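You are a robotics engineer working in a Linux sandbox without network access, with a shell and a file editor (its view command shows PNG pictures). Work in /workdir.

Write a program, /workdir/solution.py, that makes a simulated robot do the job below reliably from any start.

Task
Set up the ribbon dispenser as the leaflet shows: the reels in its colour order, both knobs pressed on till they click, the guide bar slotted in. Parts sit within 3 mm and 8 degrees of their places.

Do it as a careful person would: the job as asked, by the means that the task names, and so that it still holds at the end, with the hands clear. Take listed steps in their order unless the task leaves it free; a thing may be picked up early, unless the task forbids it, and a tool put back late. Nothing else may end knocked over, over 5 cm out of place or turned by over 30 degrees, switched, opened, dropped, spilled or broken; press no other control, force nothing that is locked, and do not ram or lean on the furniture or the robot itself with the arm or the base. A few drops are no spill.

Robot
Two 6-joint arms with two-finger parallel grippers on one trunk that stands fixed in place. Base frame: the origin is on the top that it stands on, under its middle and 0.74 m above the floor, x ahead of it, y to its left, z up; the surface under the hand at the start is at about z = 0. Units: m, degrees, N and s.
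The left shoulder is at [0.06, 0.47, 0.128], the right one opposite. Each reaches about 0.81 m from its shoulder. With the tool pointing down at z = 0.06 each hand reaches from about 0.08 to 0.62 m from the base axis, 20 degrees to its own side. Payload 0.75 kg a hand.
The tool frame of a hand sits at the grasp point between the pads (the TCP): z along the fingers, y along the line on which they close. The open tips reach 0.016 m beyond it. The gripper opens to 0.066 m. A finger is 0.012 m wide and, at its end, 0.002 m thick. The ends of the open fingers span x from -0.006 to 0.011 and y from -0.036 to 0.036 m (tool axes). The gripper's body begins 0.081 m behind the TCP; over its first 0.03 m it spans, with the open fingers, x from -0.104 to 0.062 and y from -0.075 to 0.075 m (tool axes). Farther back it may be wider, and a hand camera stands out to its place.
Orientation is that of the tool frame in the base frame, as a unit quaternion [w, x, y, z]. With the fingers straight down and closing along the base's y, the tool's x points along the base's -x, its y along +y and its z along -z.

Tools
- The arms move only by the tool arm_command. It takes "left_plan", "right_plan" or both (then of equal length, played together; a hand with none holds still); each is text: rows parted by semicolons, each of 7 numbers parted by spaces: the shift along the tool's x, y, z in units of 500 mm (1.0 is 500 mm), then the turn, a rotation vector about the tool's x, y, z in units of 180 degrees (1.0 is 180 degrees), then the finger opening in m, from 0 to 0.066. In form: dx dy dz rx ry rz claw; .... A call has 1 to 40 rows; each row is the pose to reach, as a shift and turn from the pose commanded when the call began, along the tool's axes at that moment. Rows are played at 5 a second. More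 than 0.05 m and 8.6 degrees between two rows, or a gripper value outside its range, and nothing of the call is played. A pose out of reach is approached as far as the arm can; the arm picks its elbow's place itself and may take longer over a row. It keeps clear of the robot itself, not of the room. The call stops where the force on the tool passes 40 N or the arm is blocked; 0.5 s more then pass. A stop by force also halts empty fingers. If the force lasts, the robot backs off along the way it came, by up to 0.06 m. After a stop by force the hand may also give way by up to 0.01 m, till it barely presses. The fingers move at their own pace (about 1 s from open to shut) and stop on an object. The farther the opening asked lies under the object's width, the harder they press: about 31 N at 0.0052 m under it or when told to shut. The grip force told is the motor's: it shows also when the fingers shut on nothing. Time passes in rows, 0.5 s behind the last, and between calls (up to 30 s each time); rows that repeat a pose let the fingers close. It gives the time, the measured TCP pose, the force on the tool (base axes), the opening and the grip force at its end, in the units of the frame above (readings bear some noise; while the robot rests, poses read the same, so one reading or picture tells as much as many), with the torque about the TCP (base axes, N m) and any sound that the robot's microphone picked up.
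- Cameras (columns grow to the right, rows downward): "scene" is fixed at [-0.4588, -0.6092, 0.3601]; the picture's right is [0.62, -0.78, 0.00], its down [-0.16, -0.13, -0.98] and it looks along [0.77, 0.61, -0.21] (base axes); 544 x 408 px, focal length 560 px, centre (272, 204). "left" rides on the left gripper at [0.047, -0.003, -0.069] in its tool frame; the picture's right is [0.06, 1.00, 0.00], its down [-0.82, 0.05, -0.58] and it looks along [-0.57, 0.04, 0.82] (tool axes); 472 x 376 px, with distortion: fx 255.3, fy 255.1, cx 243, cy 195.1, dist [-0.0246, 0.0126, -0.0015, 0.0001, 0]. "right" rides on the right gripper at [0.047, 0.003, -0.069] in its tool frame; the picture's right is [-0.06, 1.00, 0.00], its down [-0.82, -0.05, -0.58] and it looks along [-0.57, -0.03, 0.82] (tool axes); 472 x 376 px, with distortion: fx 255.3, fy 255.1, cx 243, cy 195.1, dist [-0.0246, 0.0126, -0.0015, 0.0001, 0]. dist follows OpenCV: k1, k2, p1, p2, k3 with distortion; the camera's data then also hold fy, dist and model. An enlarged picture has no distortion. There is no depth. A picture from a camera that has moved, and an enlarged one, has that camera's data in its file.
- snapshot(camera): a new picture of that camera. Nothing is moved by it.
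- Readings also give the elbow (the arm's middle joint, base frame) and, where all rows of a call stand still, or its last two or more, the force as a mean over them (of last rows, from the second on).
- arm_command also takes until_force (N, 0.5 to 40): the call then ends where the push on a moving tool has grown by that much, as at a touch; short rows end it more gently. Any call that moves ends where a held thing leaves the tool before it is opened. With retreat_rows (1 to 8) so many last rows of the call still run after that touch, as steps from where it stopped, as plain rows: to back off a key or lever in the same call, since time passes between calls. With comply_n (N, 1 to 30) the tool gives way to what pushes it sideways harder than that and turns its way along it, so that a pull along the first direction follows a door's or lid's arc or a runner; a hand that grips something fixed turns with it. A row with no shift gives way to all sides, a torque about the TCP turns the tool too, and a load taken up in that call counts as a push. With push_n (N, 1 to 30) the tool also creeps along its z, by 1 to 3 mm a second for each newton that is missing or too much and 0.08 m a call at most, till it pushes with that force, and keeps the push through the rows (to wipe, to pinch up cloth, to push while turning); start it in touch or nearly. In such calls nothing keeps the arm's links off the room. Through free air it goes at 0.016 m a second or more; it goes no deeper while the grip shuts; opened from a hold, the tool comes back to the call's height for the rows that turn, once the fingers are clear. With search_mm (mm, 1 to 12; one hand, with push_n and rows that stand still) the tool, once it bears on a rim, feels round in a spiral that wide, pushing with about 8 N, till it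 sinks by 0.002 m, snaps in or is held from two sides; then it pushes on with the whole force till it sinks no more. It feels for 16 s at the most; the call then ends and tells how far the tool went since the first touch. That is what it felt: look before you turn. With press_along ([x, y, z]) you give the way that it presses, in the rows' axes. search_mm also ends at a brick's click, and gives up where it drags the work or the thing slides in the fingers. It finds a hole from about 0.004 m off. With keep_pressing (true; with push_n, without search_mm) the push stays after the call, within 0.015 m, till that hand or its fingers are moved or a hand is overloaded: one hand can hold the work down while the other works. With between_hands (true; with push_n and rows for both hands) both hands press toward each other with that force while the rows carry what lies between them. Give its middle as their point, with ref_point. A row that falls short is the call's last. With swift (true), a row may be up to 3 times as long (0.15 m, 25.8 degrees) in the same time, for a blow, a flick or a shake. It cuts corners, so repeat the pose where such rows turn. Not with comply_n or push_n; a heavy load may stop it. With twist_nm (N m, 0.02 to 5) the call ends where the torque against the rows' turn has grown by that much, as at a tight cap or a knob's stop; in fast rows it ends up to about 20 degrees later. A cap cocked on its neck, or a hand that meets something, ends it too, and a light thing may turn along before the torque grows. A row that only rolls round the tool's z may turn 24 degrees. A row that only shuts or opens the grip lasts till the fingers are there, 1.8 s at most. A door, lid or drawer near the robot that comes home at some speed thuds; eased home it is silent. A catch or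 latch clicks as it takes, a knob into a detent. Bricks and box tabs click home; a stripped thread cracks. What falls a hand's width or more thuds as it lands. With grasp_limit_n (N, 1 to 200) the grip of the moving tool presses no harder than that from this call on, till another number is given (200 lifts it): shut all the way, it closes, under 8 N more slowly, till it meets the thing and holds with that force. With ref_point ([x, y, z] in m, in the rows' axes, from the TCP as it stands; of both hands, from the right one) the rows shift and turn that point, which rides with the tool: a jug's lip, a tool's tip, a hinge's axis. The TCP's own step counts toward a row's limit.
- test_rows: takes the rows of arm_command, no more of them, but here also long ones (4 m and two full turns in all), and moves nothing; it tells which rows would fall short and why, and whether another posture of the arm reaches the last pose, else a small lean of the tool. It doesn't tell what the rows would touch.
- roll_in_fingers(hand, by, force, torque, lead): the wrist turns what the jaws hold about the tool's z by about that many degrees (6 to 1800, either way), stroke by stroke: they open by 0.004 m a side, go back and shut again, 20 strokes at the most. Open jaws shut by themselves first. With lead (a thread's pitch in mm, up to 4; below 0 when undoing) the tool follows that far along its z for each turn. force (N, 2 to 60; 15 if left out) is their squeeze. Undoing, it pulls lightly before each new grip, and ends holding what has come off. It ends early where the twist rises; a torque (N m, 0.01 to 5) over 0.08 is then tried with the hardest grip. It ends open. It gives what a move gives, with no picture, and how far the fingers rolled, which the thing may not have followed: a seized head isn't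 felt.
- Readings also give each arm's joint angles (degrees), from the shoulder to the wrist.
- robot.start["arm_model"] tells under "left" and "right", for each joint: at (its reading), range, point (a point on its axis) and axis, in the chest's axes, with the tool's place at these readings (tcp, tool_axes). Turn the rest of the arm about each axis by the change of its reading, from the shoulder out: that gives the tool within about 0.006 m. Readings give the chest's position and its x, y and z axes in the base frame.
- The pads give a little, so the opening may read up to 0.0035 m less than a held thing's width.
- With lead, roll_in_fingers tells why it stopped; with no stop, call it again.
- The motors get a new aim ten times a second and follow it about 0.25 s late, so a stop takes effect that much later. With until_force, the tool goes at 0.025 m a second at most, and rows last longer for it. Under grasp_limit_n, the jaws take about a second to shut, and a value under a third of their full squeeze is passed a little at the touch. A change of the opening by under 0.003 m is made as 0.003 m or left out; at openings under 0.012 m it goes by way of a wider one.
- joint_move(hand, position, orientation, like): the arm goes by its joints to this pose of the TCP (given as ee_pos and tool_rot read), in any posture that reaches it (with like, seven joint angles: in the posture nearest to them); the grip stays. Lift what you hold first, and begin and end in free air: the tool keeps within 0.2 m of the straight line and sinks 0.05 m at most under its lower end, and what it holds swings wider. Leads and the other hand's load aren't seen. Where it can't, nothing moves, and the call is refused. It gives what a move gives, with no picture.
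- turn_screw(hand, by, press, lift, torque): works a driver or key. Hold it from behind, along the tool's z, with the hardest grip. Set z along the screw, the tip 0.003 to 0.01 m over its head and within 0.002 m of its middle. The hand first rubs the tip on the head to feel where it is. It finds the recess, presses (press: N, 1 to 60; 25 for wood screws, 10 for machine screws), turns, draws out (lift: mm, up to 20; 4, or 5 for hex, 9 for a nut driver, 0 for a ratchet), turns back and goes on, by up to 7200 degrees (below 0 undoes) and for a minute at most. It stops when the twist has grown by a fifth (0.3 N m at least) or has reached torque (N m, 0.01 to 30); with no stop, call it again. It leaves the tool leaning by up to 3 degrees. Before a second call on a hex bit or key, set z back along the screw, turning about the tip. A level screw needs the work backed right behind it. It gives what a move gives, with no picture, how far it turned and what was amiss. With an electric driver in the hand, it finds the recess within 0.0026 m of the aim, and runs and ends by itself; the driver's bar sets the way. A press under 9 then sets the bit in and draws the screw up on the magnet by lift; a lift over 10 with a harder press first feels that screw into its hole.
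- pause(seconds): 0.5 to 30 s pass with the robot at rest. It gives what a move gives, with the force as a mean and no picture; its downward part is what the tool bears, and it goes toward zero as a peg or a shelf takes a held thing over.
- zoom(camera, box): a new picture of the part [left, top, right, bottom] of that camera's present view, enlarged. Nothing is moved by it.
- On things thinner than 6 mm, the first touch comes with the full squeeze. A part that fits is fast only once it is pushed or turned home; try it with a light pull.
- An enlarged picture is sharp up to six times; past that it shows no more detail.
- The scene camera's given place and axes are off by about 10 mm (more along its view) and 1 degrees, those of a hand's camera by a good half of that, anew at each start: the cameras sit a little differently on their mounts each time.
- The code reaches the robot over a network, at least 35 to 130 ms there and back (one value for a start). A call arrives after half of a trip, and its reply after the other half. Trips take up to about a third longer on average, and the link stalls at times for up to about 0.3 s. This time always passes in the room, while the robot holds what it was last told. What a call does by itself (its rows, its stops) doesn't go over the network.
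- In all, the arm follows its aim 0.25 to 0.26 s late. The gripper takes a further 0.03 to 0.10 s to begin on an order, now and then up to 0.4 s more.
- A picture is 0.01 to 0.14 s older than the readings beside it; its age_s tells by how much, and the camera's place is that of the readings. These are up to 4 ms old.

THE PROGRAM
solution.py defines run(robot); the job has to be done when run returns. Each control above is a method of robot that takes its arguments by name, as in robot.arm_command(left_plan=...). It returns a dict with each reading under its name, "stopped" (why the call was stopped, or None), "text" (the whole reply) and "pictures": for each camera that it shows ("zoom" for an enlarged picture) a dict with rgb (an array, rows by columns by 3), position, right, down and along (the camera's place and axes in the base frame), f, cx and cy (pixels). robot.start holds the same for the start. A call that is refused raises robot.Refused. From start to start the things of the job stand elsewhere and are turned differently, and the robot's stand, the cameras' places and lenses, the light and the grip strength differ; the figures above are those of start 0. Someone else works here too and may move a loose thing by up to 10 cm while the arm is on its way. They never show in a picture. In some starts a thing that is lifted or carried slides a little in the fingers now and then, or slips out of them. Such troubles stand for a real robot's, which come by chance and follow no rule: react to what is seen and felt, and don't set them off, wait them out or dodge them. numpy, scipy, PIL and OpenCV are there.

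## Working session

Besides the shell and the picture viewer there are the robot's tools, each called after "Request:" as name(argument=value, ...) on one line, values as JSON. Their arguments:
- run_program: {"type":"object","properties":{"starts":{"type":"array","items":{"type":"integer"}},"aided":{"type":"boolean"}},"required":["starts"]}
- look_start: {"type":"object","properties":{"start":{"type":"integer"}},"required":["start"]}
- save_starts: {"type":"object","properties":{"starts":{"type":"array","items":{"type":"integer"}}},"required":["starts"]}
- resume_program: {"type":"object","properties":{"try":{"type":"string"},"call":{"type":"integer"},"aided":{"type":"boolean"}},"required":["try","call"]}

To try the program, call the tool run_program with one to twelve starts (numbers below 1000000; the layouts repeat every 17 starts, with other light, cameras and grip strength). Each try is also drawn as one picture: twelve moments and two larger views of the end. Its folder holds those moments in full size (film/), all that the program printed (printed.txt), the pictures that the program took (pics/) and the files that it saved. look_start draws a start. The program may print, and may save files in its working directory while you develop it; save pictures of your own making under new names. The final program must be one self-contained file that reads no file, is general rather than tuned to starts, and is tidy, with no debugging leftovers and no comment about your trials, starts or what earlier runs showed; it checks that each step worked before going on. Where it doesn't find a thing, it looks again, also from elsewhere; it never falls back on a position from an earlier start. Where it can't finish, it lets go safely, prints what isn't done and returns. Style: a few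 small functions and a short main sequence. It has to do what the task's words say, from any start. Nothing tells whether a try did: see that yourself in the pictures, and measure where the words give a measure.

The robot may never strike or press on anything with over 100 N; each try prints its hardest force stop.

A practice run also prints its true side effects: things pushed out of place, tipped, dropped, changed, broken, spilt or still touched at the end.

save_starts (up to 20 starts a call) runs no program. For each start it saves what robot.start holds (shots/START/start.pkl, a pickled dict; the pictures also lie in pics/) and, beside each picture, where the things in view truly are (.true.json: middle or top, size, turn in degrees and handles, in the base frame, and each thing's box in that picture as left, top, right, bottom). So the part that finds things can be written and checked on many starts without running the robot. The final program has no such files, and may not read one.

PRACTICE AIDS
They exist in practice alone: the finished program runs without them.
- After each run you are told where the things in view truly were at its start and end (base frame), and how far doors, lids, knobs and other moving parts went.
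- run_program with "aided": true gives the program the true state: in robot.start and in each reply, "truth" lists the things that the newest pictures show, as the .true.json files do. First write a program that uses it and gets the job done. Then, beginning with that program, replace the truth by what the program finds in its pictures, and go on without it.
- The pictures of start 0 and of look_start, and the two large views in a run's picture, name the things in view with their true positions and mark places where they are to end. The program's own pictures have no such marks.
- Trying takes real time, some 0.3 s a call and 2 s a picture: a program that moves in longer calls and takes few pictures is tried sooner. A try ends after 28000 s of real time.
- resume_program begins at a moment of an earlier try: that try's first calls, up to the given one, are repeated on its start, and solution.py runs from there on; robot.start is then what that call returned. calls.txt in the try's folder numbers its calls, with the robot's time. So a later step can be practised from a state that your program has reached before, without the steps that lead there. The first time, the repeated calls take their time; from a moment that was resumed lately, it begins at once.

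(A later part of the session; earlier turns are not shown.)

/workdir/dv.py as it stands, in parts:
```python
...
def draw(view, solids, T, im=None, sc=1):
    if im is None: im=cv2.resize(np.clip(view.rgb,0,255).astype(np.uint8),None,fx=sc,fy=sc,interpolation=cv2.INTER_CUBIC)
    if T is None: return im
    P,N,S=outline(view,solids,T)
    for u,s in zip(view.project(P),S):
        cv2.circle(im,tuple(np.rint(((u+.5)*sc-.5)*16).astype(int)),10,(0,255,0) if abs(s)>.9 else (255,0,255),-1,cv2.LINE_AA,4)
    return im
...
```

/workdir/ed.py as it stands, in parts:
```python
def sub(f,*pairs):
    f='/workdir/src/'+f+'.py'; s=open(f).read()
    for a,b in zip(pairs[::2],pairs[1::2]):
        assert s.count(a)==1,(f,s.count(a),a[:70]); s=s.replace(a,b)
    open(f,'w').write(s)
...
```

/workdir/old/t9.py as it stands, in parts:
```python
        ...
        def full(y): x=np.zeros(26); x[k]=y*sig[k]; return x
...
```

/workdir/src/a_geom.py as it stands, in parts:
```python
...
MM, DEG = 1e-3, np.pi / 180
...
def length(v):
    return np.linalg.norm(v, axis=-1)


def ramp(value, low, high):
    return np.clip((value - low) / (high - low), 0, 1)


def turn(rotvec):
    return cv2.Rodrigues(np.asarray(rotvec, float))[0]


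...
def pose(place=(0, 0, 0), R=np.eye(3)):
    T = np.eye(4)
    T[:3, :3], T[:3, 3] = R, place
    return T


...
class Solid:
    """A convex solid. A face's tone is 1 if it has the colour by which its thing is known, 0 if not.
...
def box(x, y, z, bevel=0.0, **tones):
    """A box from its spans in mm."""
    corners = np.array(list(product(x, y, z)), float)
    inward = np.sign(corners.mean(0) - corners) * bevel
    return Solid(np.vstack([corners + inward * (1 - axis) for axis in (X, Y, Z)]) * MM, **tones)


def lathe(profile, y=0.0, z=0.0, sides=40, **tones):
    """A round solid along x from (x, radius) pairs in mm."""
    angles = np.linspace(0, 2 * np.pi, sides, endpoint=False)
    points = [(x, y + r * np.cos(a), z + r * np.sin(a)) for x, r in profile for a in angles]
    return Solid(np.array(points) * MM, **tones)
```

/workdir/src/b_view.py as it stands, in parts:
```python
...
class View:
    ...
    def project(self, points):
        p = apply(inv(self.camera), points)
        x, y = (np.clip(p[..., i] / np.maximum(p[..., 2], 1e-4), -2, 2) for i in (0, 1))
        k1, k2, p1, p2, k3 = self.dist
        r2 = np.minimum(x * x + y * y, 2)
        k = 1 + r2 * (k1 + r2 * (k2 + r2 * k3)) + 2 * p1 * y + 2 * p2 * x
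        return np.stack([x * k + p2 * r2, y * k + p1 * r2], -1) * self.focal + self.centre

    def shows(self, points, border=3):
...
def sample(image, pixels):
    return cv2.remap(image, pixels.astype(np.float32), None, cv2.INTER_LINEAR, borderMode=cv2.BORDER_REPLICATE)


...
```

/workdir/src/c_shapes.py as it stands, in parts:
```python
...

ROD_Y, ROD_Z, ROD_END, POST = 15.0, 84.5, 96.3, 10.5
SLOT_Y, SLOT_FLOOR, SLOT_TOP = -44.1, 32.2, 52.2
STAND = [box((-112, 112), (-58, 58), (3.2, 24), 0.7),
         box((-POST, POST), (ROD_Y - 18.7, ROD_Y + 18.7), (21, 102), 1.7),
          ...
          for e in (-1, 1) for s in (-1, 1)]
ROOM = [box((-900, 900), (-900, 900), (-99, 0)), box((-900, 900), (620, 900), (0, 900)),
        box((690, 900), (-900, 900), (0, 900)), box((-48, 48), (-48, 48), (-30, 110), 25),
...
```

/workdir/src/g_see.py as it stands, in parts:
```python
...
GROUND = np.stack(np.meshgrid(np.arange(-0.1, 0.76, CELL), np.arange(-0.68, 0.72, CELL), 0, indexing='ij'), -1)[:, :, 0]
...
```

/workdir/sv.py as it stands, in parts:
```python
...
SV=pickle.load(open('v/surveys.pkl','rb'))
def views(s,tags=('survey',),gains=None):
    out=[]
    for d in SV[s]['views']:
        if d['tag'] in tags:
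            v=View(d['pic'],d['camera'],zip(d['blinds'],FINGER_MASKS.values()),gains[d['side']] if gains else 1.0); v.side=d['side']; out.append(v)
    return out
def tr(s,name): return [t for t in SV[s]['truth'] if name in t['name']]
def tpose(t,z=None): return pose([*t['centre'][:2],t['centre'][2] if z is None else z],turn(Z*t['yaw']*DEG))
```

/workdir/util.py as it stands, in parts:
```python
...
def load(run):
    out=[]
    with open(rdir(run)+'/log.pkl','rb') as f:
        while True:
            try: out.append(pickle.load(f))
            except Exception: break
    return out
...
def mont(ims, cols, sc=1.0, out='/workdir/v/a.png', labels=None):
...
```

```bash
cd /workdir && cat src/f_cell.py src/g_see.py src/x_dev.py src/y5.py; cat sv.py dv.py util.py t12.py t15.py ed.py mk.sh
```

```text
# ---------------------------------------------------------------- getting about

DOWN = np.diag([-1.0, 1, -1])
SIGHT = 17 * DEG


class Cell:
    """The two arms and all that is known to stand around them."""

    def __init__(self, robot):
        self.arms = [Arm(robot, side) for side in ('left', 'right')]
        self.stand = Thing('stand', STAND, wood)
        self.leaflet = Thing('leaflet', [box((420, 700), (-290, 390), (0, 270))], T=pose())
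        self.things = [Thing('room', ROOM, T=pose()), self.stand, self.leaflet]

    def other(self, arm):
        return self.arms[arm is self.arms[0]]

    def clearance(self, balls, but=()):
        return min(thing.clearance(balls) for thing in self.things if thing.pose is not None and thing not in but)

    def room_at(self, arm, T, opening=None, but=()):
        """How far the hand stays from everything at the pose T; -inf if the arm cannot get there."""
        q, slack = ease(arm, T)
        return self.clearance(arm.balls(q, opening), but) if slack > 0 else -np.inf


def ease(arm, T):
    """The joint angles for a pose, and how many degrees the tightest joint has left (below 0: out of reach)."""
    q = joints_for(arm.shoulder, T)
    return q, np.minimum(q - LOWEST, HIGHEST - q).min() / DEG


def paced(corners):
    """Joint angles a row apart along the corners, slowing at the end."""
    fine = np.vstack([np.linspace(a, b, int(np.abs(b - a).max() / (6 * DEG)) + 2) for a, b in zip(corners, corners[1:])])
    run = np.r_[0, np.cumsum([rows_needed(a, b) for a, b in zip(fine, fine[1:])])] / 0.85
    marks = np.r_[np.linspace(0, max(run[-1] - 0.3, 0), int(run[-1] + 0.7) + 1)[1:], run[-1]]
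    return list(np.stack([np.interp(marks, run, angles) for angles in fine.T], 1))


def route(cell, arm, goal):
    """A path to the joint angles goal that keeps the arm and its load clear, raised and drawn in as needed."""
    def raised(q, height, inward=0.0):
        T = chain(arm.shoulder, q)[0]
        shift = max(height - T[2, 3], 0) * Z + inward * unit((arm.shoulder - T[:3, 3]) * [1, 1, 0])
        return np.clip(joints_for(arm.shoulder, nudged(T, shift)), LOWEST, HIGHEST)

    def room_at(q):
        balls = arm.balls(q)
        if arm.held:
            load = apply(chain(arm.shoulder, q)[0] @ arm.in_hand, arm.held.balls[:, :3])
            balls = np.vstack([balls, np.c_[load, arm.held.balls[:, 3]]])
        apart = length(balls[:, None, :3] - others[:, :3]) - balls[:, 3:] - others[:, 3]
        return min(cell.clearance(balls, [arm.held]), apart.min())

    start, others, tried = arm.q, cell.other(arm).balls(cell.other(arm).q), []
    first, last = room_at(start), room_at(goal)
    for inward, height in product((0, 0.12), (0, 0.16, 0.22, 0.28, 0.34)):
        middle = raised((start + goal) / 2, height, inward)
        path = paced([start, raised(start, height), middle, raised(goal, height), goal])
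        away = 0.004 * np.arange(len(path)) - 0.002
        wanted = np.minimum(0.02, np.minimum(first + away, last + away[::-1]))
        tried.append((min(room_at(q) - least for q, least in zip(path, wanted)), path))
        if tried[-1][0] >= 0:
            break
    spare, path = best_of(tried)
    if spare < -0.012:
        raise Trouble(f'no clear way for the {arm.side} arm')
    return path


def travel(cell, goals):
    play({arm: route(cell, arm, joints_for(arm.shoulder, T)) for arm, T in goals.items()})


def mirrored(arm, x, y, z, yaw, pitch):
    """A pose given for the left hand, as it is for this arm."""
    side = np.sign(arm.shoulder[1])
    return pose((x, side * y, z), turn(Z * side * yaw * DEG) @ DOWN @ turn(Y * pitch * DEG))


def park(cell, *arms):
    goals = {arm: mirrored(arm, 0.28, 0.36, 0.32, -45, 0) for arm in arms}
    goals = {arm: T for arm, T in goals.items() if length(gap(arm.tool, T)[:3]) > 0.03}
    if goals:
        travel(cell, goals)


def viewpoint(arm, point, distance, yaw, lean, sway=0):
    """The pose from which the camera sees a point above the fingers. Angles are in degrees from the arm's plane."""
    x, y, _ = point - arm.shoulder
    R = turn(Z * np.arctan2(y, x)) @ turn(np.array([sway, -lean, 0]) * DEG) @ turn(Z * yaw * DEG) @ DOWN
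    tilted = R @ turn(Y * SIGHT)
    return pose(point - distance * R[:, 2] - tilted @ arm.mount[:3, 3], tilted)


# ---------------------------------------------------------------- finding things

CELL = 0.004
GROUND = np.stack(np.meshgrid(np.arange(-0.1, 0.76, CELL), np.arange(-0.68, 0.72, CELL), 0, indexing='ij'), -1)[:, :, 0]


def overhead(views, tones, height):
    """For each tone, a map of it on a level, as the mean of all the views that show each place."""
    points = GROUND + height * Z
    sums, counts = np.zeros((len(tones), *points.shape[:2]), np.float32), np.float32(1e-3)
    for view in views:
        seen, pixels = view.shows(points.reshape(-1, 3)).reshape(points.shape[:2]), view.project(points)
        weight = (seen * (view.eye[2] / length(points - view.eye)) ** 4).astype(np.float32)
        sums += [weight * sample(view.tone(tone), pixels) for tone in tones]
        counts = counts + weight
    return sums / counts


def rectangles(plan, size, count, rim=0.016):
    """The poses, best first, at which a rectangle of that size stands out most from its rim on a map."""
    span = int((length(np.array(size)) / 2 + rim) / CELL) + 1
    x, y = np.mgrid[-span:span + 1, -span:span + 1] * CELL
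    yaws, scores = np.radians(np.arange(0, 180, 4)), []
    for yaw in yaws:
        out = np.maximum(np.abs(x * np.cos(yaw) + y * np.sin(yaw)) - size[0] / 2,
                         np.abs(y * np.cos(yaw) - x * np.sin(yaw)) - size[1] / 2)
        inside, around = out <= 0, (out > 0) & (out < rim)
        scores.append(cv2.filter2D(plan, -1, inside / inside.sum() - around / around.sum(), borderType=cv2.BORDER_CONSTANT))
    score, which = np.max(scores, 0), np.argmax(scores, 0)
    for _ in range(count):
        at = np.unravel_index(score.argmax(), score.shape)
        yield pose(GROUND[at], turn(Z * yaws[which[at]]))
        score[length(GROUND - GROUND[at]) < 0.03] = -1


def swung(arm, T, angle):
    """Likely nudges of a thing at T, as it appears when the wrist is off by about that many degrees."""
    nudges = spread(4, angle)
    nudges[:3, 3:] = np.cross(nudges[3:, 3:].T, T[:3, 3] - apply(arm.tool, -HAND * Z)).T
    return nudges


def search_stand(views, tilt):
    plan = overhead(views, [wood], 0.02)[0] * (length(GROUND - [0.28, 0.05, 0]) < 0.3)
    guesses = [T @ pose(R=turn(Z * flip)) for T in rectangles(plan, (0.228, 0.122), 4) for flip in (0, np.pi)]
    return best_of(fit(views, STAND, wood, T, spread((6, 6, 3 * tilt), (tilt, tilt, 2))) for T in guesses)


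def sight_stand(cell):
    """Look at the stand from several sides with each hand. Yields the arm, its angles and the stand's pose in its tool."""
    for arm in cell.arms:
        park(cell, cell.other(arm))
        guess = pose((0.28, 0.05, 0))
        for yaw, lean, sway in ((0, 15, 0), (-65, 30, -15), (-130, 10, 15), (0, 38, 0), (130, 25, -15), (65, 10, 20)):
            poses = (viewpoint(arm, apply(guess, 0.04 * Z), 0.36 / np.cos(np.hypot(more, sway) * DEG), yaw, more, sway)
                     for more in range(lean, 60, 5))
            for spot in [T for T in poses if cell.room_at(arm, T) > 0.02][:1]:
                travel(cell, {arm: spot})
                views = [arm.look()]
                quality, T = fit(views, STAND, wood, guess, swung(arm, guess, 2))
                if quality < 0.55:
                    quality, T = search_stand(views, 3)
                quality, T = fit(views, STAND, wood, T, spread(4, 1.5))
                if quality > 0.5:
                    guess = T
                    yield arm, arm.q - arm.errors, inv(arm.tool) @ T


def calibrate(cell):
    """Find the errors of the joints' readings and the cameras' mounts with which all sightings of the stand agree."""
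    def misses(x):
        errors, stand = dict(zip(cell.arms, x[:24].reshape(2, 2, 6))), pose((*x[24:26], 0), turn(Z * x[26]))
        gaps = [gap(chain(arm.shoulder, q + errors[arm][0])[0] @ nudged(pose(), errors[arm][1]) @ seen, stand)
                for arm, q, seen in sightings]
        return np.r_[x[:24] / likely, (gaps / np.diag(spread((0.7, 0.7, 1), (0.4, 0.4, 0.2)))).ravel()]

    sightings, likely = list(sight_stand(cell)), np.tile(np.r_[[2 * DEG] * 6, np.diag(spread(0.6, 0.4))], 2)
    if any(sum(seer is arm for seer, _, _ in sightings) < 3 for arm in cell.arms):
        raise Trouble('the stand was not seen often enough')
    arm, q, seen = sightings[-1]
    T = chain(arm.shoulder, q)[0] @ seen
    start = np.r_[np.zeros(24), T[:2, 3], np.arctan2(T[1, 0], T[0, 0])]
    result = least_squares(misses, start, loss='soft_l1', x_scale=0.01, ftol=1e-4)
    print('calibration', len(sightings), result.fun[24:].std().round(2), (result.x[np.r_[:6, 12:18]] / DEG).round(1))  # dev
    if np.mean(np.abs(result.fun) > 4) > 0.05:
        raise Trouble('the sightings of the stand do not agree')
    for arm, (errors, shift) in zip(cell.arms, result.x[:24].reshape(2, 2, 6)):
        arm.errors, arm.mount = errors, nudged(pose(), shift) @ arm.mount
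    cell.stand.pose = pose((*result.x[24:26], 0), turn(Z * result.x[26]))


SURVEY = ((0.42, 0.38, 0.32, 0, 17), (0.26, 0.25, 0.32, 0, 15), (0.33, 0.2, 0.32, -90, 8),
          (0.38, 0.35, 0.32, -90, 14), (0.36, 0.48, 0.32, -90, 20))


import pickle, time
np.set_printoptions(precision=4, suppress=True, linewidth=170)
class Rec:
    def __init__(s, robot):
        s.r = robot; s.start = robot.start; s.Refused = robot.Refused; s.f = open('log.pkl', 'wb'); s.last = robot.start; s.n = 0
        pickle.dump(('start', {}, robot.start), s.f)
    def note(s, k, v):
        pickle.dump(('note', k, v), s.f); s.f.flush()
    def __getattr__(s, name):
        def call(**kw):
            r = getattr(s.r, name)(**kw); s.n += 1
            if 'left_ee_pos' in r: s.last = r
            pickle.dump((name, kw, r), s.f); s.f.flush()
            return r
        return call
def run(robot):
    robot = Rec(robot); cell = Cell(robot)
    for arm in cell.arms: arm.take_over()
    park(cell, *cell.arms); robot.snapshot(camera='scene')
    robot.note('tag', 'cal'); calibrate(cell)
    robot.note('cal', {a.side: dict(errors=a.errors, mount=a.mount, told_mount=a.told_mount, shoulder=a.shoulder) for a in cell.arms}); robot.note('stand', cell.stand.pose)
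    robot.note('tag', 'survey'); park(cell, *cell.arms)
    for spot in SURVEY:
        travel(cell, {arm: mirrored(arm, *spot) for arm in cell.arms})
        for arm in cell.arms: arm.look()
    robot.note('tag', 'leaflet'); arm = cell.arms[1]
    c = [t for t in robot.snapshot(camera='right')['truth'] + robot.start['truth'] if 'leaflet' in t['name']][0]['centre']
    travel(cell, {arm: pose((c[0] - 0.2, c[1] - 0.1, 0.26), DOWN @ turn(Y * -30 * DEG))}); arm.look()
    robot.zoom(camera='right', box=[120, 0, 330, 168])
from dv import *
SV=pickle.load(open('v/surveys.pkl','rb'))
def views(s,tags=('survey',),gains=None):
    out=[]
    for d in SV[s]['views']:
        if d['tag'] in tags:
            v=View(d['pic'],d['camera'],zip(d['blinds'],FINGER_MASKS.values()),gains[d['side']] if gains else 1.0); v.side=d['side']; out.append(v)
    return out
def tr(s,name): return [t for t in SV[s]['truth'] if name in t['name']]
def tpose(t,z=None): return pose([*t['centre'][:2],t['centre'][2] if z is None else z],turn(Z*t['yaw']*DEG))
import glob
from util import *
for f in sorted(glob.glob('/workdir/src/[a-w]_*.py')): exec(compile(open(f).read(),f,'exec'))
U6=np.r_[[MM]*3,[DEG]*3]
def draw(view, solids, T, im=None, sc=1):
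    if im is None: im=cv2.resize(np.clip(view.rgb,0,255).astype(np.uint8),None,fx=sc,fy=sc,interpolation=cv2.INTER_CUBIC)
    if T is None: return im
    P,N,S=outline(view,solids,T)
    for u,s in zip(view.project(P),S):
        cv2.circle(im,tuple(np.rint(((u+.5)*sc-.5)*16).astype(int)),10,(0,255,0) if abs(s)>.9 else (255,0,255),-1,cv2.LINE_AA,4)
    return im
def thing(p,name): return [t for t in p['truth'] if name in t['name']]
class Fake:
    def __init__(s,start): s.start=start
import os; os.environ["OPENBLAS_NUM_THREADS"]="1"; os.environ["OMP_NUM_THREADS"]="1"
import pickle, numpy as np, cv2, glob
np.set_printoptions(precision=4, suppress=True, linewidth=170)
def rdir(run):
    if isinstance(run,tuple): return '/workdir/runs/%03d_start%d' % run
    return sorted(glob.glob('/workdir/runs/%03d_*' % run))[0]
import functools
@functools.lru_cache(6)
def load(run):
    out=[]
    with open(rdir(run)+'/log.pkl','rb') as f:
        while True:
            try: out.append(pickle.load(f))
            except Exception: break
    return out
def pics(run):
    out=[]; last=None; tag=None
    for n,kw,r in load(run):
        if n=='note':
            if kw=='tag': tag=r
            continue
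        if 'left_ee_pos' in r: last=r
        for c,p in r.get('pictures',{}).items():
            p=dict(p); p['cam']=kw.get('camera',c); p['zoom']=c=='zoom'; p['read']=last; p['truth']=r.get('truth'); p['tag']=tag; out.append(p)
    return out
def mont(ims, cols, sc=1.0, out='/workdir/v/a.png', labels=None):
    ims=[cv2.resize(np.ascontiguousarray(i),None,fx=sc,fy=sc,interpolation=cv2.INTER_AREA if sc<1 else cv2.INTER_CUBIC) for i in ims]
    H=max(i.shape[0] for i in ims); W=max(i.shape[1] for i in ims)
    M=np.zeros(((len(ims)+cols-1)//cols*H,cols*W,3),np.uint8)
    for k,i in enumerate(ims):
        r,c=divmod(k,cols)
        M[r*H:r*H+i.shape[0],c*W:c*W+i.shape[1]]=i if i.ndim==3 else i[...,None]
        cv2.putText(M,str(labels[k] if labels is not None else k),(c*W+3,r*H+H-6),0,0.45,(255,255,0),1)
    cv2.imwrite(out,M[...,::-1])
from dv import *
import sys
class Replay:
    def __init__(s,run): s.L=load(run); s.start=s.L[0][2]
    def snapshot(s,camera): return dict(pictures={camera:s.p})
def cell_of(run,cal=True):
    r=Replay(run); c=Cell(r); c.rep=r
    if cal:
        for n,k,v in r.L:
            if n=='note' and k=='cal':
                for a in c.arms:
                    for key in v[a.side]: setattr(a,key,v[a.side][key])
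            if n=='note' and k=='stand': c.stand.pose=v
    return c
def view_of(c,p):
    a=c.arms[p['cam']=='right']; a.note(p['read']); c.rep.p=p; v=a.look(); v.arm=a; return v
def truth_of(run):
    out={}
    for p in pics(run):
        for t in p['truth'] or []: out.setdefault((t['name'],round(t['centre'][0],2),round(t['centre'][1],2)),t)
    L=[]
    for t in out.values():
        if not any(u['name']==t['name'] and length(np.subtract(u['centre'],t['centre']))<0.01 for u in L): L.append(t)
    return L
if __name__=='__main__':
    run=(8,5); c=cell_of(run); ims=[]
    st=thing(pics(run)[0],'stand')[0]; T0=pose([*st['centre'][:2],0],turn(Z*st['yaw']*DEG))
    for p in pics(run):
        if p['tag']=='cal' and p['cam']=='left':
            v=view_of(c,p); q,T=fit([v],STAND,wood,c.stand.pose,spread(4,1.5)); print(round(q,2),(gap(c.stand.pose,T)/U6).round(1)); im=draw(v,STAND,T,sc=1.3); v.blinds=[]; ims.append(draw(v,fingers(0.066,0,38),v.arm.tool,im,1.3))
    mont(ims,3)
from sv import *
ims=[]
for s in range(17):
    V=views(s)
    m=overhead(V,[lambda c:c[...,0],lambda c:c[...,1],lambda c:c[...,2]],0.0).transpose(1,2,0).clip(0,255).astype(np.uint8).copy()
    for y in (0.62,0.68): m[::3,int((y+0.68)/CELL)]=(255,0,0)
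    m[int(0.79/CELL),::3]=(255,0,0)
    ims.append(m[::-1,::-1])
    o=[]
    for side in('left','right'):
        C=[]
        for v in V:
            if v.side==side:
                P=GROUND[25:195:3,25:320:3].reshape(-1,3); P=P[v.shows(P)]; C.append(sample(v.rgb,v.project(P)[None])[0])
        C=np.vstack(C)+5; L=np.log(C/C[:,1:2])[:,[0,2]]; H=cv2.GaussianBlur(np.histogram2d(*L.T,100,[[-.5,.5]]*2)[0],(0,0),1.5); o.append(np.array(np.unravel_index(H.argmax(),H.shape))/100-.495)
    print(s,len(tr(s,'ribbon reel')),np.array(o).round(2).ravel())
mont(ims,5,1.05)
def sub(f,*pairs):
    f='/workdir/src/'+f+'.py'; s=open(f).read()
    for a,b in zip(pairs[::2],pairs[1::2]):
        assert s.count(a)==1,(f,s.count(a),a[:70]); s=s.replace(a,b)
    open(f,'w').write(s)
def cut(f,start,end,new):
    f='/workdir/src/'+f+'.py'; s=open(f).read(); assert s.count(start)==1,(f,s.count(start),start); a=s.index(start); b=s.index(end,a+1) if end else len(s)
    open(f,'w').write(s[:a]+new+s[b:])
#!/bin/bash
# usage: mk.sh [experiment]
cd /workdir; cat src/[a-w]_*.py src/x_dev.py ${1:+src/$1.py} > solution.py; python -c "import ast;ast.parse(open('/workdir/solution.py').read())"
```

```bash
cd /workdir && cat > t16.py <<'E'
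from sv import *
import sys
s=int(sys.argv[1])
V=views(s,('survey','leaflet'))
mont([v.rgb.clip(0,255).astype(np.uint8) for v in V],4,0.9)
for t in SV[s]['truth']: print({k:(np.round(v,3).tolist() if k in('centre','size','yaw') else v) for k,v in t.items() if k not in ('box',)})
E
python t16.py 12 | cut -c1-330
```

```text
{'name': 'dispenser stand', 'centre': [0.225, 0.028, 0.051], 'size': [0.224, 0.116, 0.102], 'yaw': 47.0, 'tilt': 0, 'foot_top_z': [0.0, 0.102]}
{'name': 'ribbon reel', 'centre': [0.416, 0.237, 0.024], 'size': [0.022, 0.054, 0.054], 'yaw': 149.0, 'tilt': 69, 'foot_top_z': [-0.006, 0.053]}
{'name': 'ribbon reel', 'centre': [0.37, -0.266, 0.042], 'size': [0.022, 0.054, 0.054], 'yaw': -99.0, 'tilt': 0, 'foot_top_z': [0.015, 0.069]}
{'name': 'ribbon reel', 'centre': [0.384, 0.372, 0.041], 'size': [0.022, 0.054, 0.054], 'yaw': -22.0, 'tilt': 14, 'foot_top_z': [0.008, 0.075]}
{'name': 'ribbon reel', 'centre': [0.367, -0.377, 0.042], 'size': [0.022, 0.054, 0.054], 'yaw': -42.0, 'tilt': 0, 'foot_top_z': [0.015, 0.069]}
{'name': 'ribbon reel', 'centre': [0.246, 0.436, 0.042], 'size': [0.022, 0.054, 0.054], 'yaw': -46.0, 'tilt': 17, 'foot_top_z': [0.008, 0.076]}
{'name': 'ribbon reel', 'centre': [0.268, -0.159, 0.042], 'size': [0.022, 0.054, 0.054], 'yaw': 62.0, 'tilt': 0, 'foot_top_z': [0.015, 0.069]}
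{'name': 'guide bar', 'centre': [0.198, -0.287, 0.028], 'size': [0.2, 0.006, 0.026], 'yaw': -87.0, 'tilt': 0, 'foot_top_z': [0.015, 0.041]}
{'name': 'end knob', 'centre': [0.256, 0.242, 0.029], 'size': [0.028, 0.028, 0.023], 'yaw': 1.0, 'tilt': 90, 'foot_top_z': [0.015, 0.044]}
{'name': 'end knob', 'centre': [0.25, -0.216, 0.029], 'size': [0.028, 0.028, 0.023], 'yaw': -178.0, 'tilt': 90, 'foot_top_z': [0.015, 0.044]}
{'name': 'reel and bar board', 'centre': [0.278, -0.284, 0.013], 'size': [0.27, 0.22, 0.025], 'yaw': -87.0, 'tilt': 0, 'foot_top_z': [0.0, 0.025]}
{'name': 'ribbon dispenser leaflet', 'centre': [0.525, 0.015, 0.133], 'size': [0.42, 0.193, 0.265], 'yaw': -90.0, 'tilt': 0, 'foot_top_z': [0.0, 0.265]}
{'name': 'reel board', 'centre': [0.28, 0.312, 0.01], 'size': [0.27, 0.22, 0.02], 'yaw': -89.0, 'tilt': 0, 'foot_top_z': [0.0, 0.02]}
```

View /workdir/v/a.png

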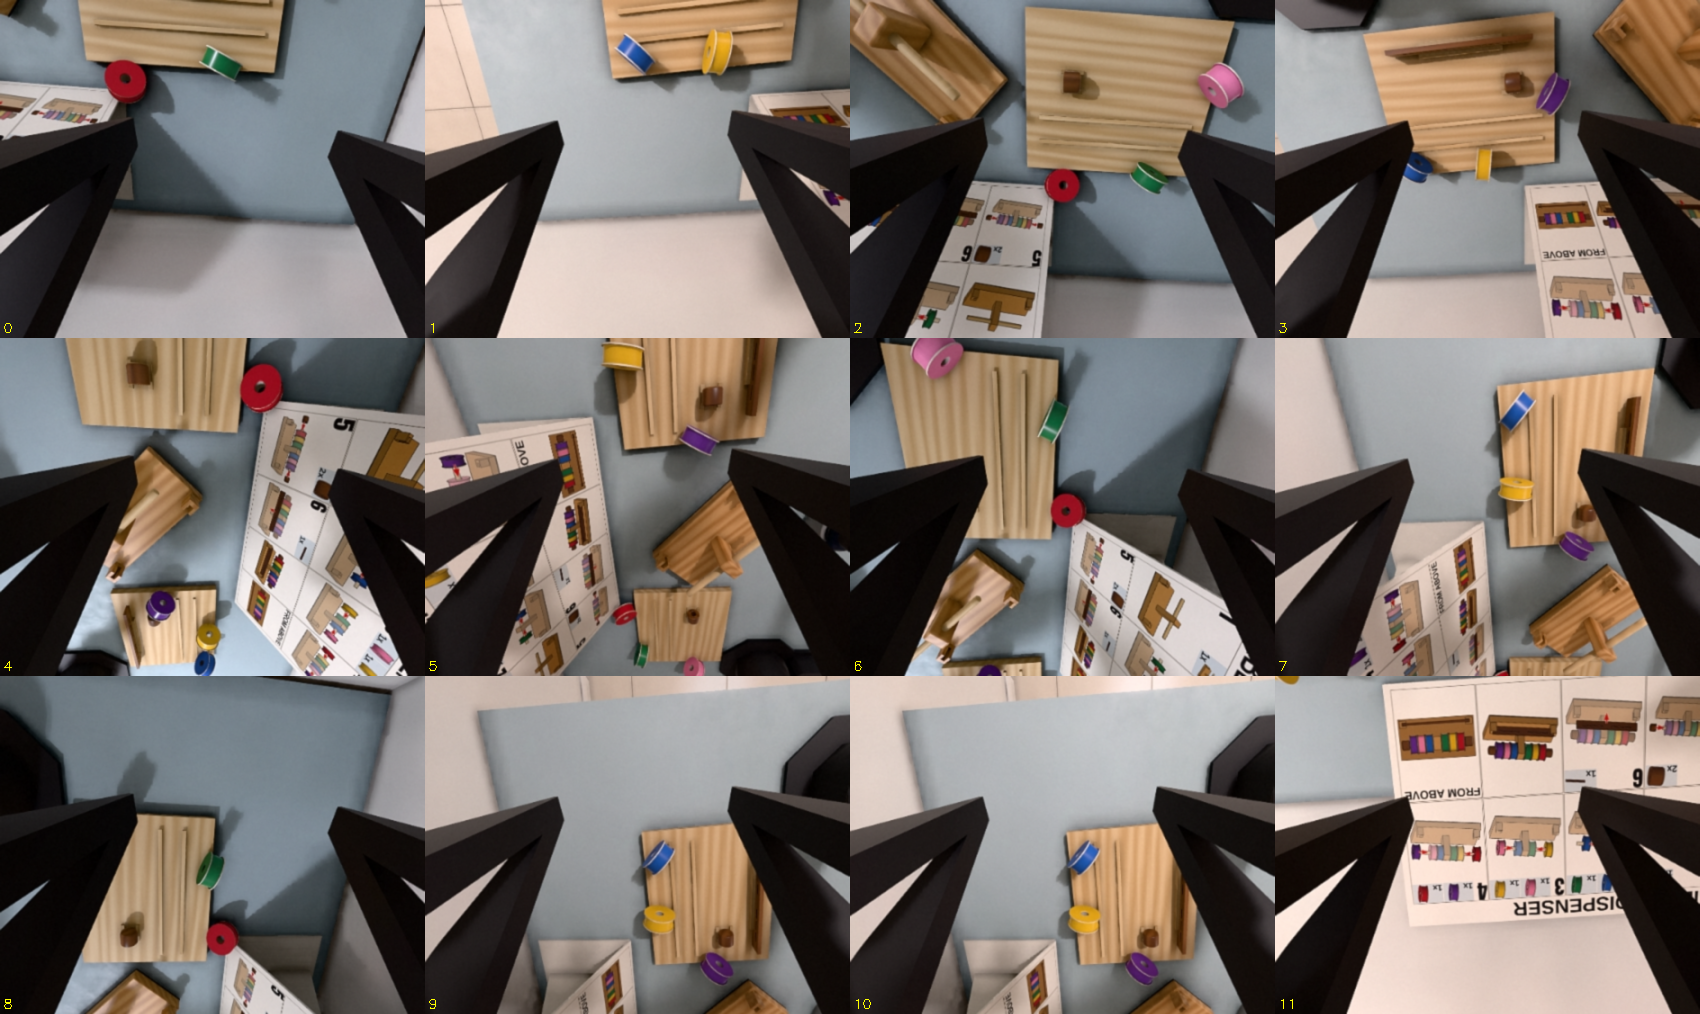

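```bash
cd /workdir && cat >> sv.py <<'E'
def balance(V):
    C=[]
    for v in V:
        P=GROUND[25:195:3,25:320:3].reshape(-1,3); P=P[v.shows(P)]; C.append(sample(v.rgb,v.project(P)[None])[0])
    C=np.vstack(C)+5; L=np.log(C/C[:,1:2])[:,[0,2]]; H=cv2.GaussianBlur(np.histogram2d(*L.T,100,[[-.5,.5]]*2)[0],(0,0),1.5); o=np.array(np.unravel_index(H.argmax(),H.shape))/100-.495
    return o
E
cat > t17.py <<'E'
from sv import *
from plot import *
E
cat plot.py; cat > t17.py <<'E'
from sv import *
names='red yellow green blue pink purple'.split()
out=np.zeros((17*2*26,12*100,3),np.uint8)
data=[]
for s in range(17):
    V=views(s)
    for j,side in enumerate(('left','right')):
        W=[v for v in V if v.side==side]; o=balance(W)
        R=[t for t in SV[s]['truth'] if t['name']=='ribbon reel']
        items=[(t,0.009) for t in R]+[(t,0.008) for t in tr(s,'knob')]+[(t,0.003) for t in tr(s,'guide bar')]+[(t,0.03) for t in tr(s,'board')]+[(t,0.01) for t in tr(s,'stand')]
        for k,(t,r) in enumerate(items):
            C=[]
            P=np.array(t['centre'])+np.random.default_rng(0).uniform(-r,r,(100,3))*([1,1,0] if r>0.02 else 1)
            for v in W:
                if length(v.eye-t['centre'])<0.5:
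                    Q=P[v.shows(P)]
                    if len(Q): C.append(sample(v.rgb,v.project(Q)[None])[0])
            if C:
                C=np.vstack(C); C=C[np.argsort(C.sum(1))]; C=C[np.linspace(0,len(C)-1,98).astype(int)]
                out[(s*2+j)*26:(s*2+j)*26+25,k*100:k*100+98]=C.clip(0,255); data.append((s,side,k,o,C))
cv2.imwrite('v/a.png',out[...,::-1]); pickle.dump(data,open('v/col.pkl','wb'))
E
python t17.py
```

```text
import numpy as np, cv2
COL=[(255,0,0),(0,150,0),(0,0,255),(200,120,0),(160,0,160),(0,160,160),(0,0,0)]
def plot(series,W=1500,H=240,title='',x=None,dots=False):
    S=np.array(series,float); im=np.full((H,W,3),255,np.uint8)
    lo,hi=np.nanmin(S),np.nanmax(S); lo-=0.05*(hi-lo)+1e-9; hi+=0.05*(hi-lo)
    x=np.arange(S.shape[1]) if x is None else np.array(x,float)
    X=(45+(x-x.min())/(np.ptp(x)+1e-12)*(W-55)).astype(int)
    st=10**np.floor(np.log10((hi-lo)/2)); st*=2 if (hi-lo)/st>10 else 1
    for g in np.arange(np.ceil(lo/st)*st,hi,st):
        y=int(H-(g-lo)/(hi-lo)*H); cv2.line(im,(40,y),(W,y),(215,215,215)); cv2.putText(im,'%.4g'%round(g,6),(0,y+4),0,0.38,(0,0,0))
    for k,s in enumerate(S):
        ok=np.isfinite(s); P=np.c_[X[ok],(H-(s[ok]-lo)/(hi-lo)*H).astype(int)].astype(np.int32)
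        if not dots: cv2.polylines(im,[P],False,COL[k%7],1,cv2.LINE_AA)
        for p in P: cv2.circle(im,tuple(map(int,p)),2,COL[k%7],-1)
    cv2.putText(im,title,(50,14),0,0.5,(0,0,0)); cv2.line(im,(0,H-1),(W,H-1),(0,0,0)); return im
```

View /workdir/v/a.png

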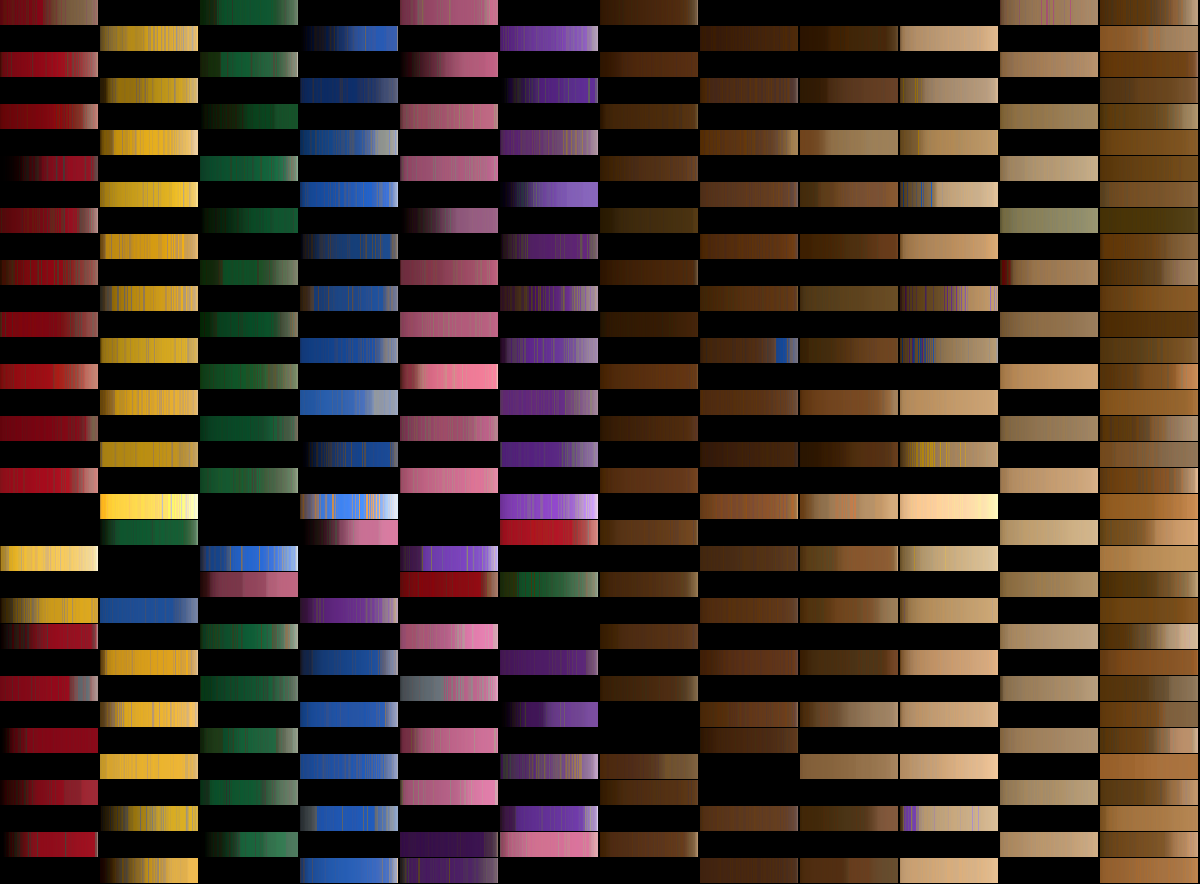

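```bash
cd /workdir && cat > t18.py <<'E'
from sv import *
data=pickle.load(open('v/col.pkl','rb'))
A=np.full((800,800,3),40,np.uint8); B=np.full((800,900,3),40,np.uint8)
for s,side,k,o,C in data:
    g=np.exp(-np.array([o[0]+0.07,0,o[1]-0.04])); C=C[15:80]*g
    L=np.log((C+15)/(C[:,1:2]+15))
    H=cv2.cvtColor(C[None].astype(np.float32),cv2.COLOR_RGB2HSV)[0]
    for l,c,h in zip(L,C,H):
        col=tuple(float(x) for x in c/c.max()*255) if k<6 else [(255,255,255),(255,255,255),(0,255,255),(150,150,150),(150,150,150),(0,0,0)][k-6]
        cv2.circle(A,(int(330+l[0]*250),int(380-l[2]*300)),1,col,-1)
        cv2.circle(B,(int(((h[0]+20)%360)*2.5),int(799-h[1]*790)),1,col,-1)
for x in np.arange(-1,2,0.5): cv2.putText(A,str(x),(int(330+x*250),790),0,.4,(255,255,255)); cv2.putText(A,str(x),(0,int(380-x*300)),0,.4,(255,255,255)); A[::6,int(330+x*250)]=120; A[int(np.clip(380-x*300,0,799)),::6]=120
for x in range(0,340,20): cv2.putText(B,str(x),(int((x+20)*2.5),790),0,.4,(255,255,255)); B[::6,int((x+20)*2.5)]=120
for x in np.arange(0,1,.2): B[int(799-x*790),::6]=120
cv2.imwrite('v/a.png',np.hstack([A,B])[...,::-1])
E
python t18.py
```

```text
(no output)
```

View /workdir/v/a.png

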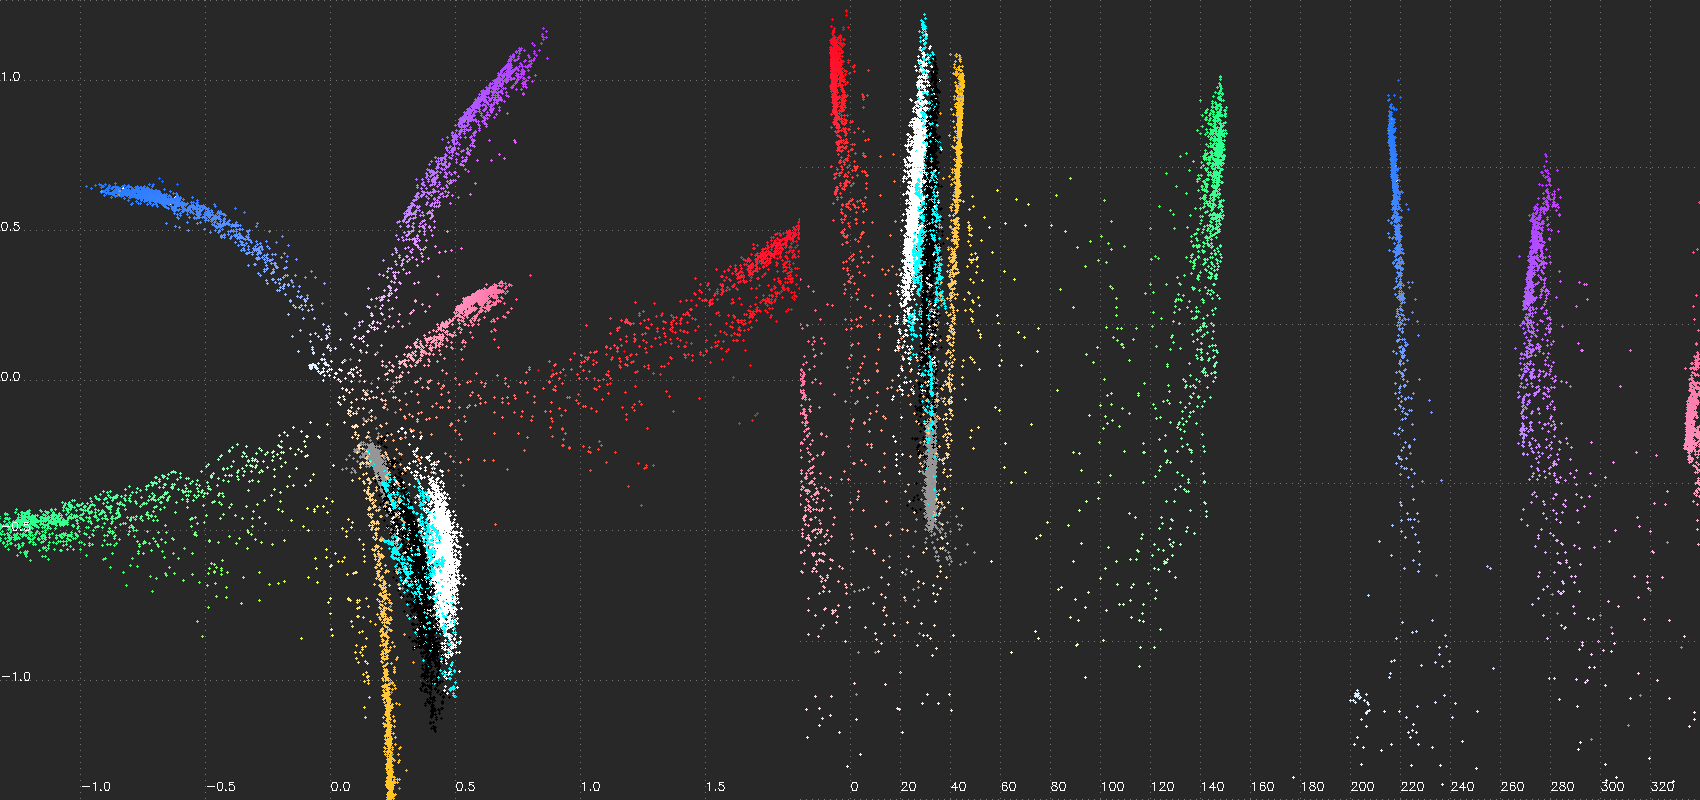

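```bash
cd /workdir && cat > /tmp/e.py <<'E'
from ed import *
sub('c_shapes','''

ROD_Y, ROD_Z''','''

def hued(first, last, pale, full):
    """The tone of a colour with a hue between two angles and a saturation over pale, or better full."""
    def tone(rgb):
        hue, saturation, value = cv2.split(cv2.cvtColor(rgb, cv2.COLOR_RGB2HSV))
        beyond = np.abs((hue - (first + last) / 2 + 180) % 360 - 180) - (last - first) / 2
        return ramp(beyond, 2, -2) * ramp(saturation * value / (value + 12), pale, full)
    return tone


brown = hued(10, 29.5, 0.25, 0.45)
COLOURS = {'red': hued(-13, 10, 0.35, 0.6), 'yellow': hued(38.5, 70, 0.25, 0.55), 'green': hued(110, 175, 0.2, 0.45),
           'blue': hued(208, 240, 0.3, 0.55), 'purple': hued(255, 305, 0.2, 0.45), 'pink': hued(315, 347, 0.15, 0.35)}

ROD_Y, ROD_Z''','''ROOM = [''','''REEL = [lathe([(-9.5, 25), (9.5, 25)]), lathe([(-11.05, 7.5), (11.05, 7.5)], sides=20, tone=0.5)]
REEL += [lathe([(e * 9.5, 27), (e * 11, 27)], tone=0, end_tone=1) for e in (-1, 1)]
KNOB = [lathe([(-11.5, 14), (11.5, 14)]), lathe([(0, 6.5), (11.55, 6.5)], sides=20, tone=0.5)]
BAR = [box((-100, 100), (-3, 3), (-13, 13))]
BOARD = [box((-135, 135), (-110, 110), (0, 15))]
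LEAFLET = [Solid(np.array([(x, y, z) for x, z in ((-96, 0), (0, 265), (96, 0)) for y in (-210, 210)]) * MM)]
ROOM = [''')
E
PYTHONPATH=. python /tmp/e.py
cat >> sv.py <<'E'
def bviews(s,tags=('survey',)):
    V=views(s); g={}
    for side in('left','right'):
        o=balance([v for v in V if v.side==side]); g[side]=np.exp(-np.array([o[0]+0.07,0,o[1]-0.04]))
    return views(s,tags,g)
def crop(v,solids,T,sc=5,r=40,c=None):
    im=draw(v,solids,T,sc=sc) if solids else draw(v,None,None,sc=sc); u=(v.project(T[:3,3] if c is None else c)+.5)*sc
    return cv2.getRectSubPix(im,(2*r*sc,2*r*sc),(float(int(u[0]))+.5,float(int(u[1]))+.5))
E
cat > t19.py <<'E'
from sv import *
s=12
V=bviews(s); ims=[]
for v in V:
    im=draw(v,LEAFLET,tpose(tr(s,'leaflet')[0],0)@pose(R=turn(Z*np.pi/2)))
    for t in tr(s,'board'): draw(v,BOARD,tpose(t,0),im)
    ims.append(im)
for v in V[2:4]: ims.append((np.dstack([v.tone(brown),v.tone(COLOURS['yellow']),v.tone(COLOURS['blue'])])*255).astype(np.uint8))
mont(ims,4,1)
E
python t19.py
```

```text
(no output)
```

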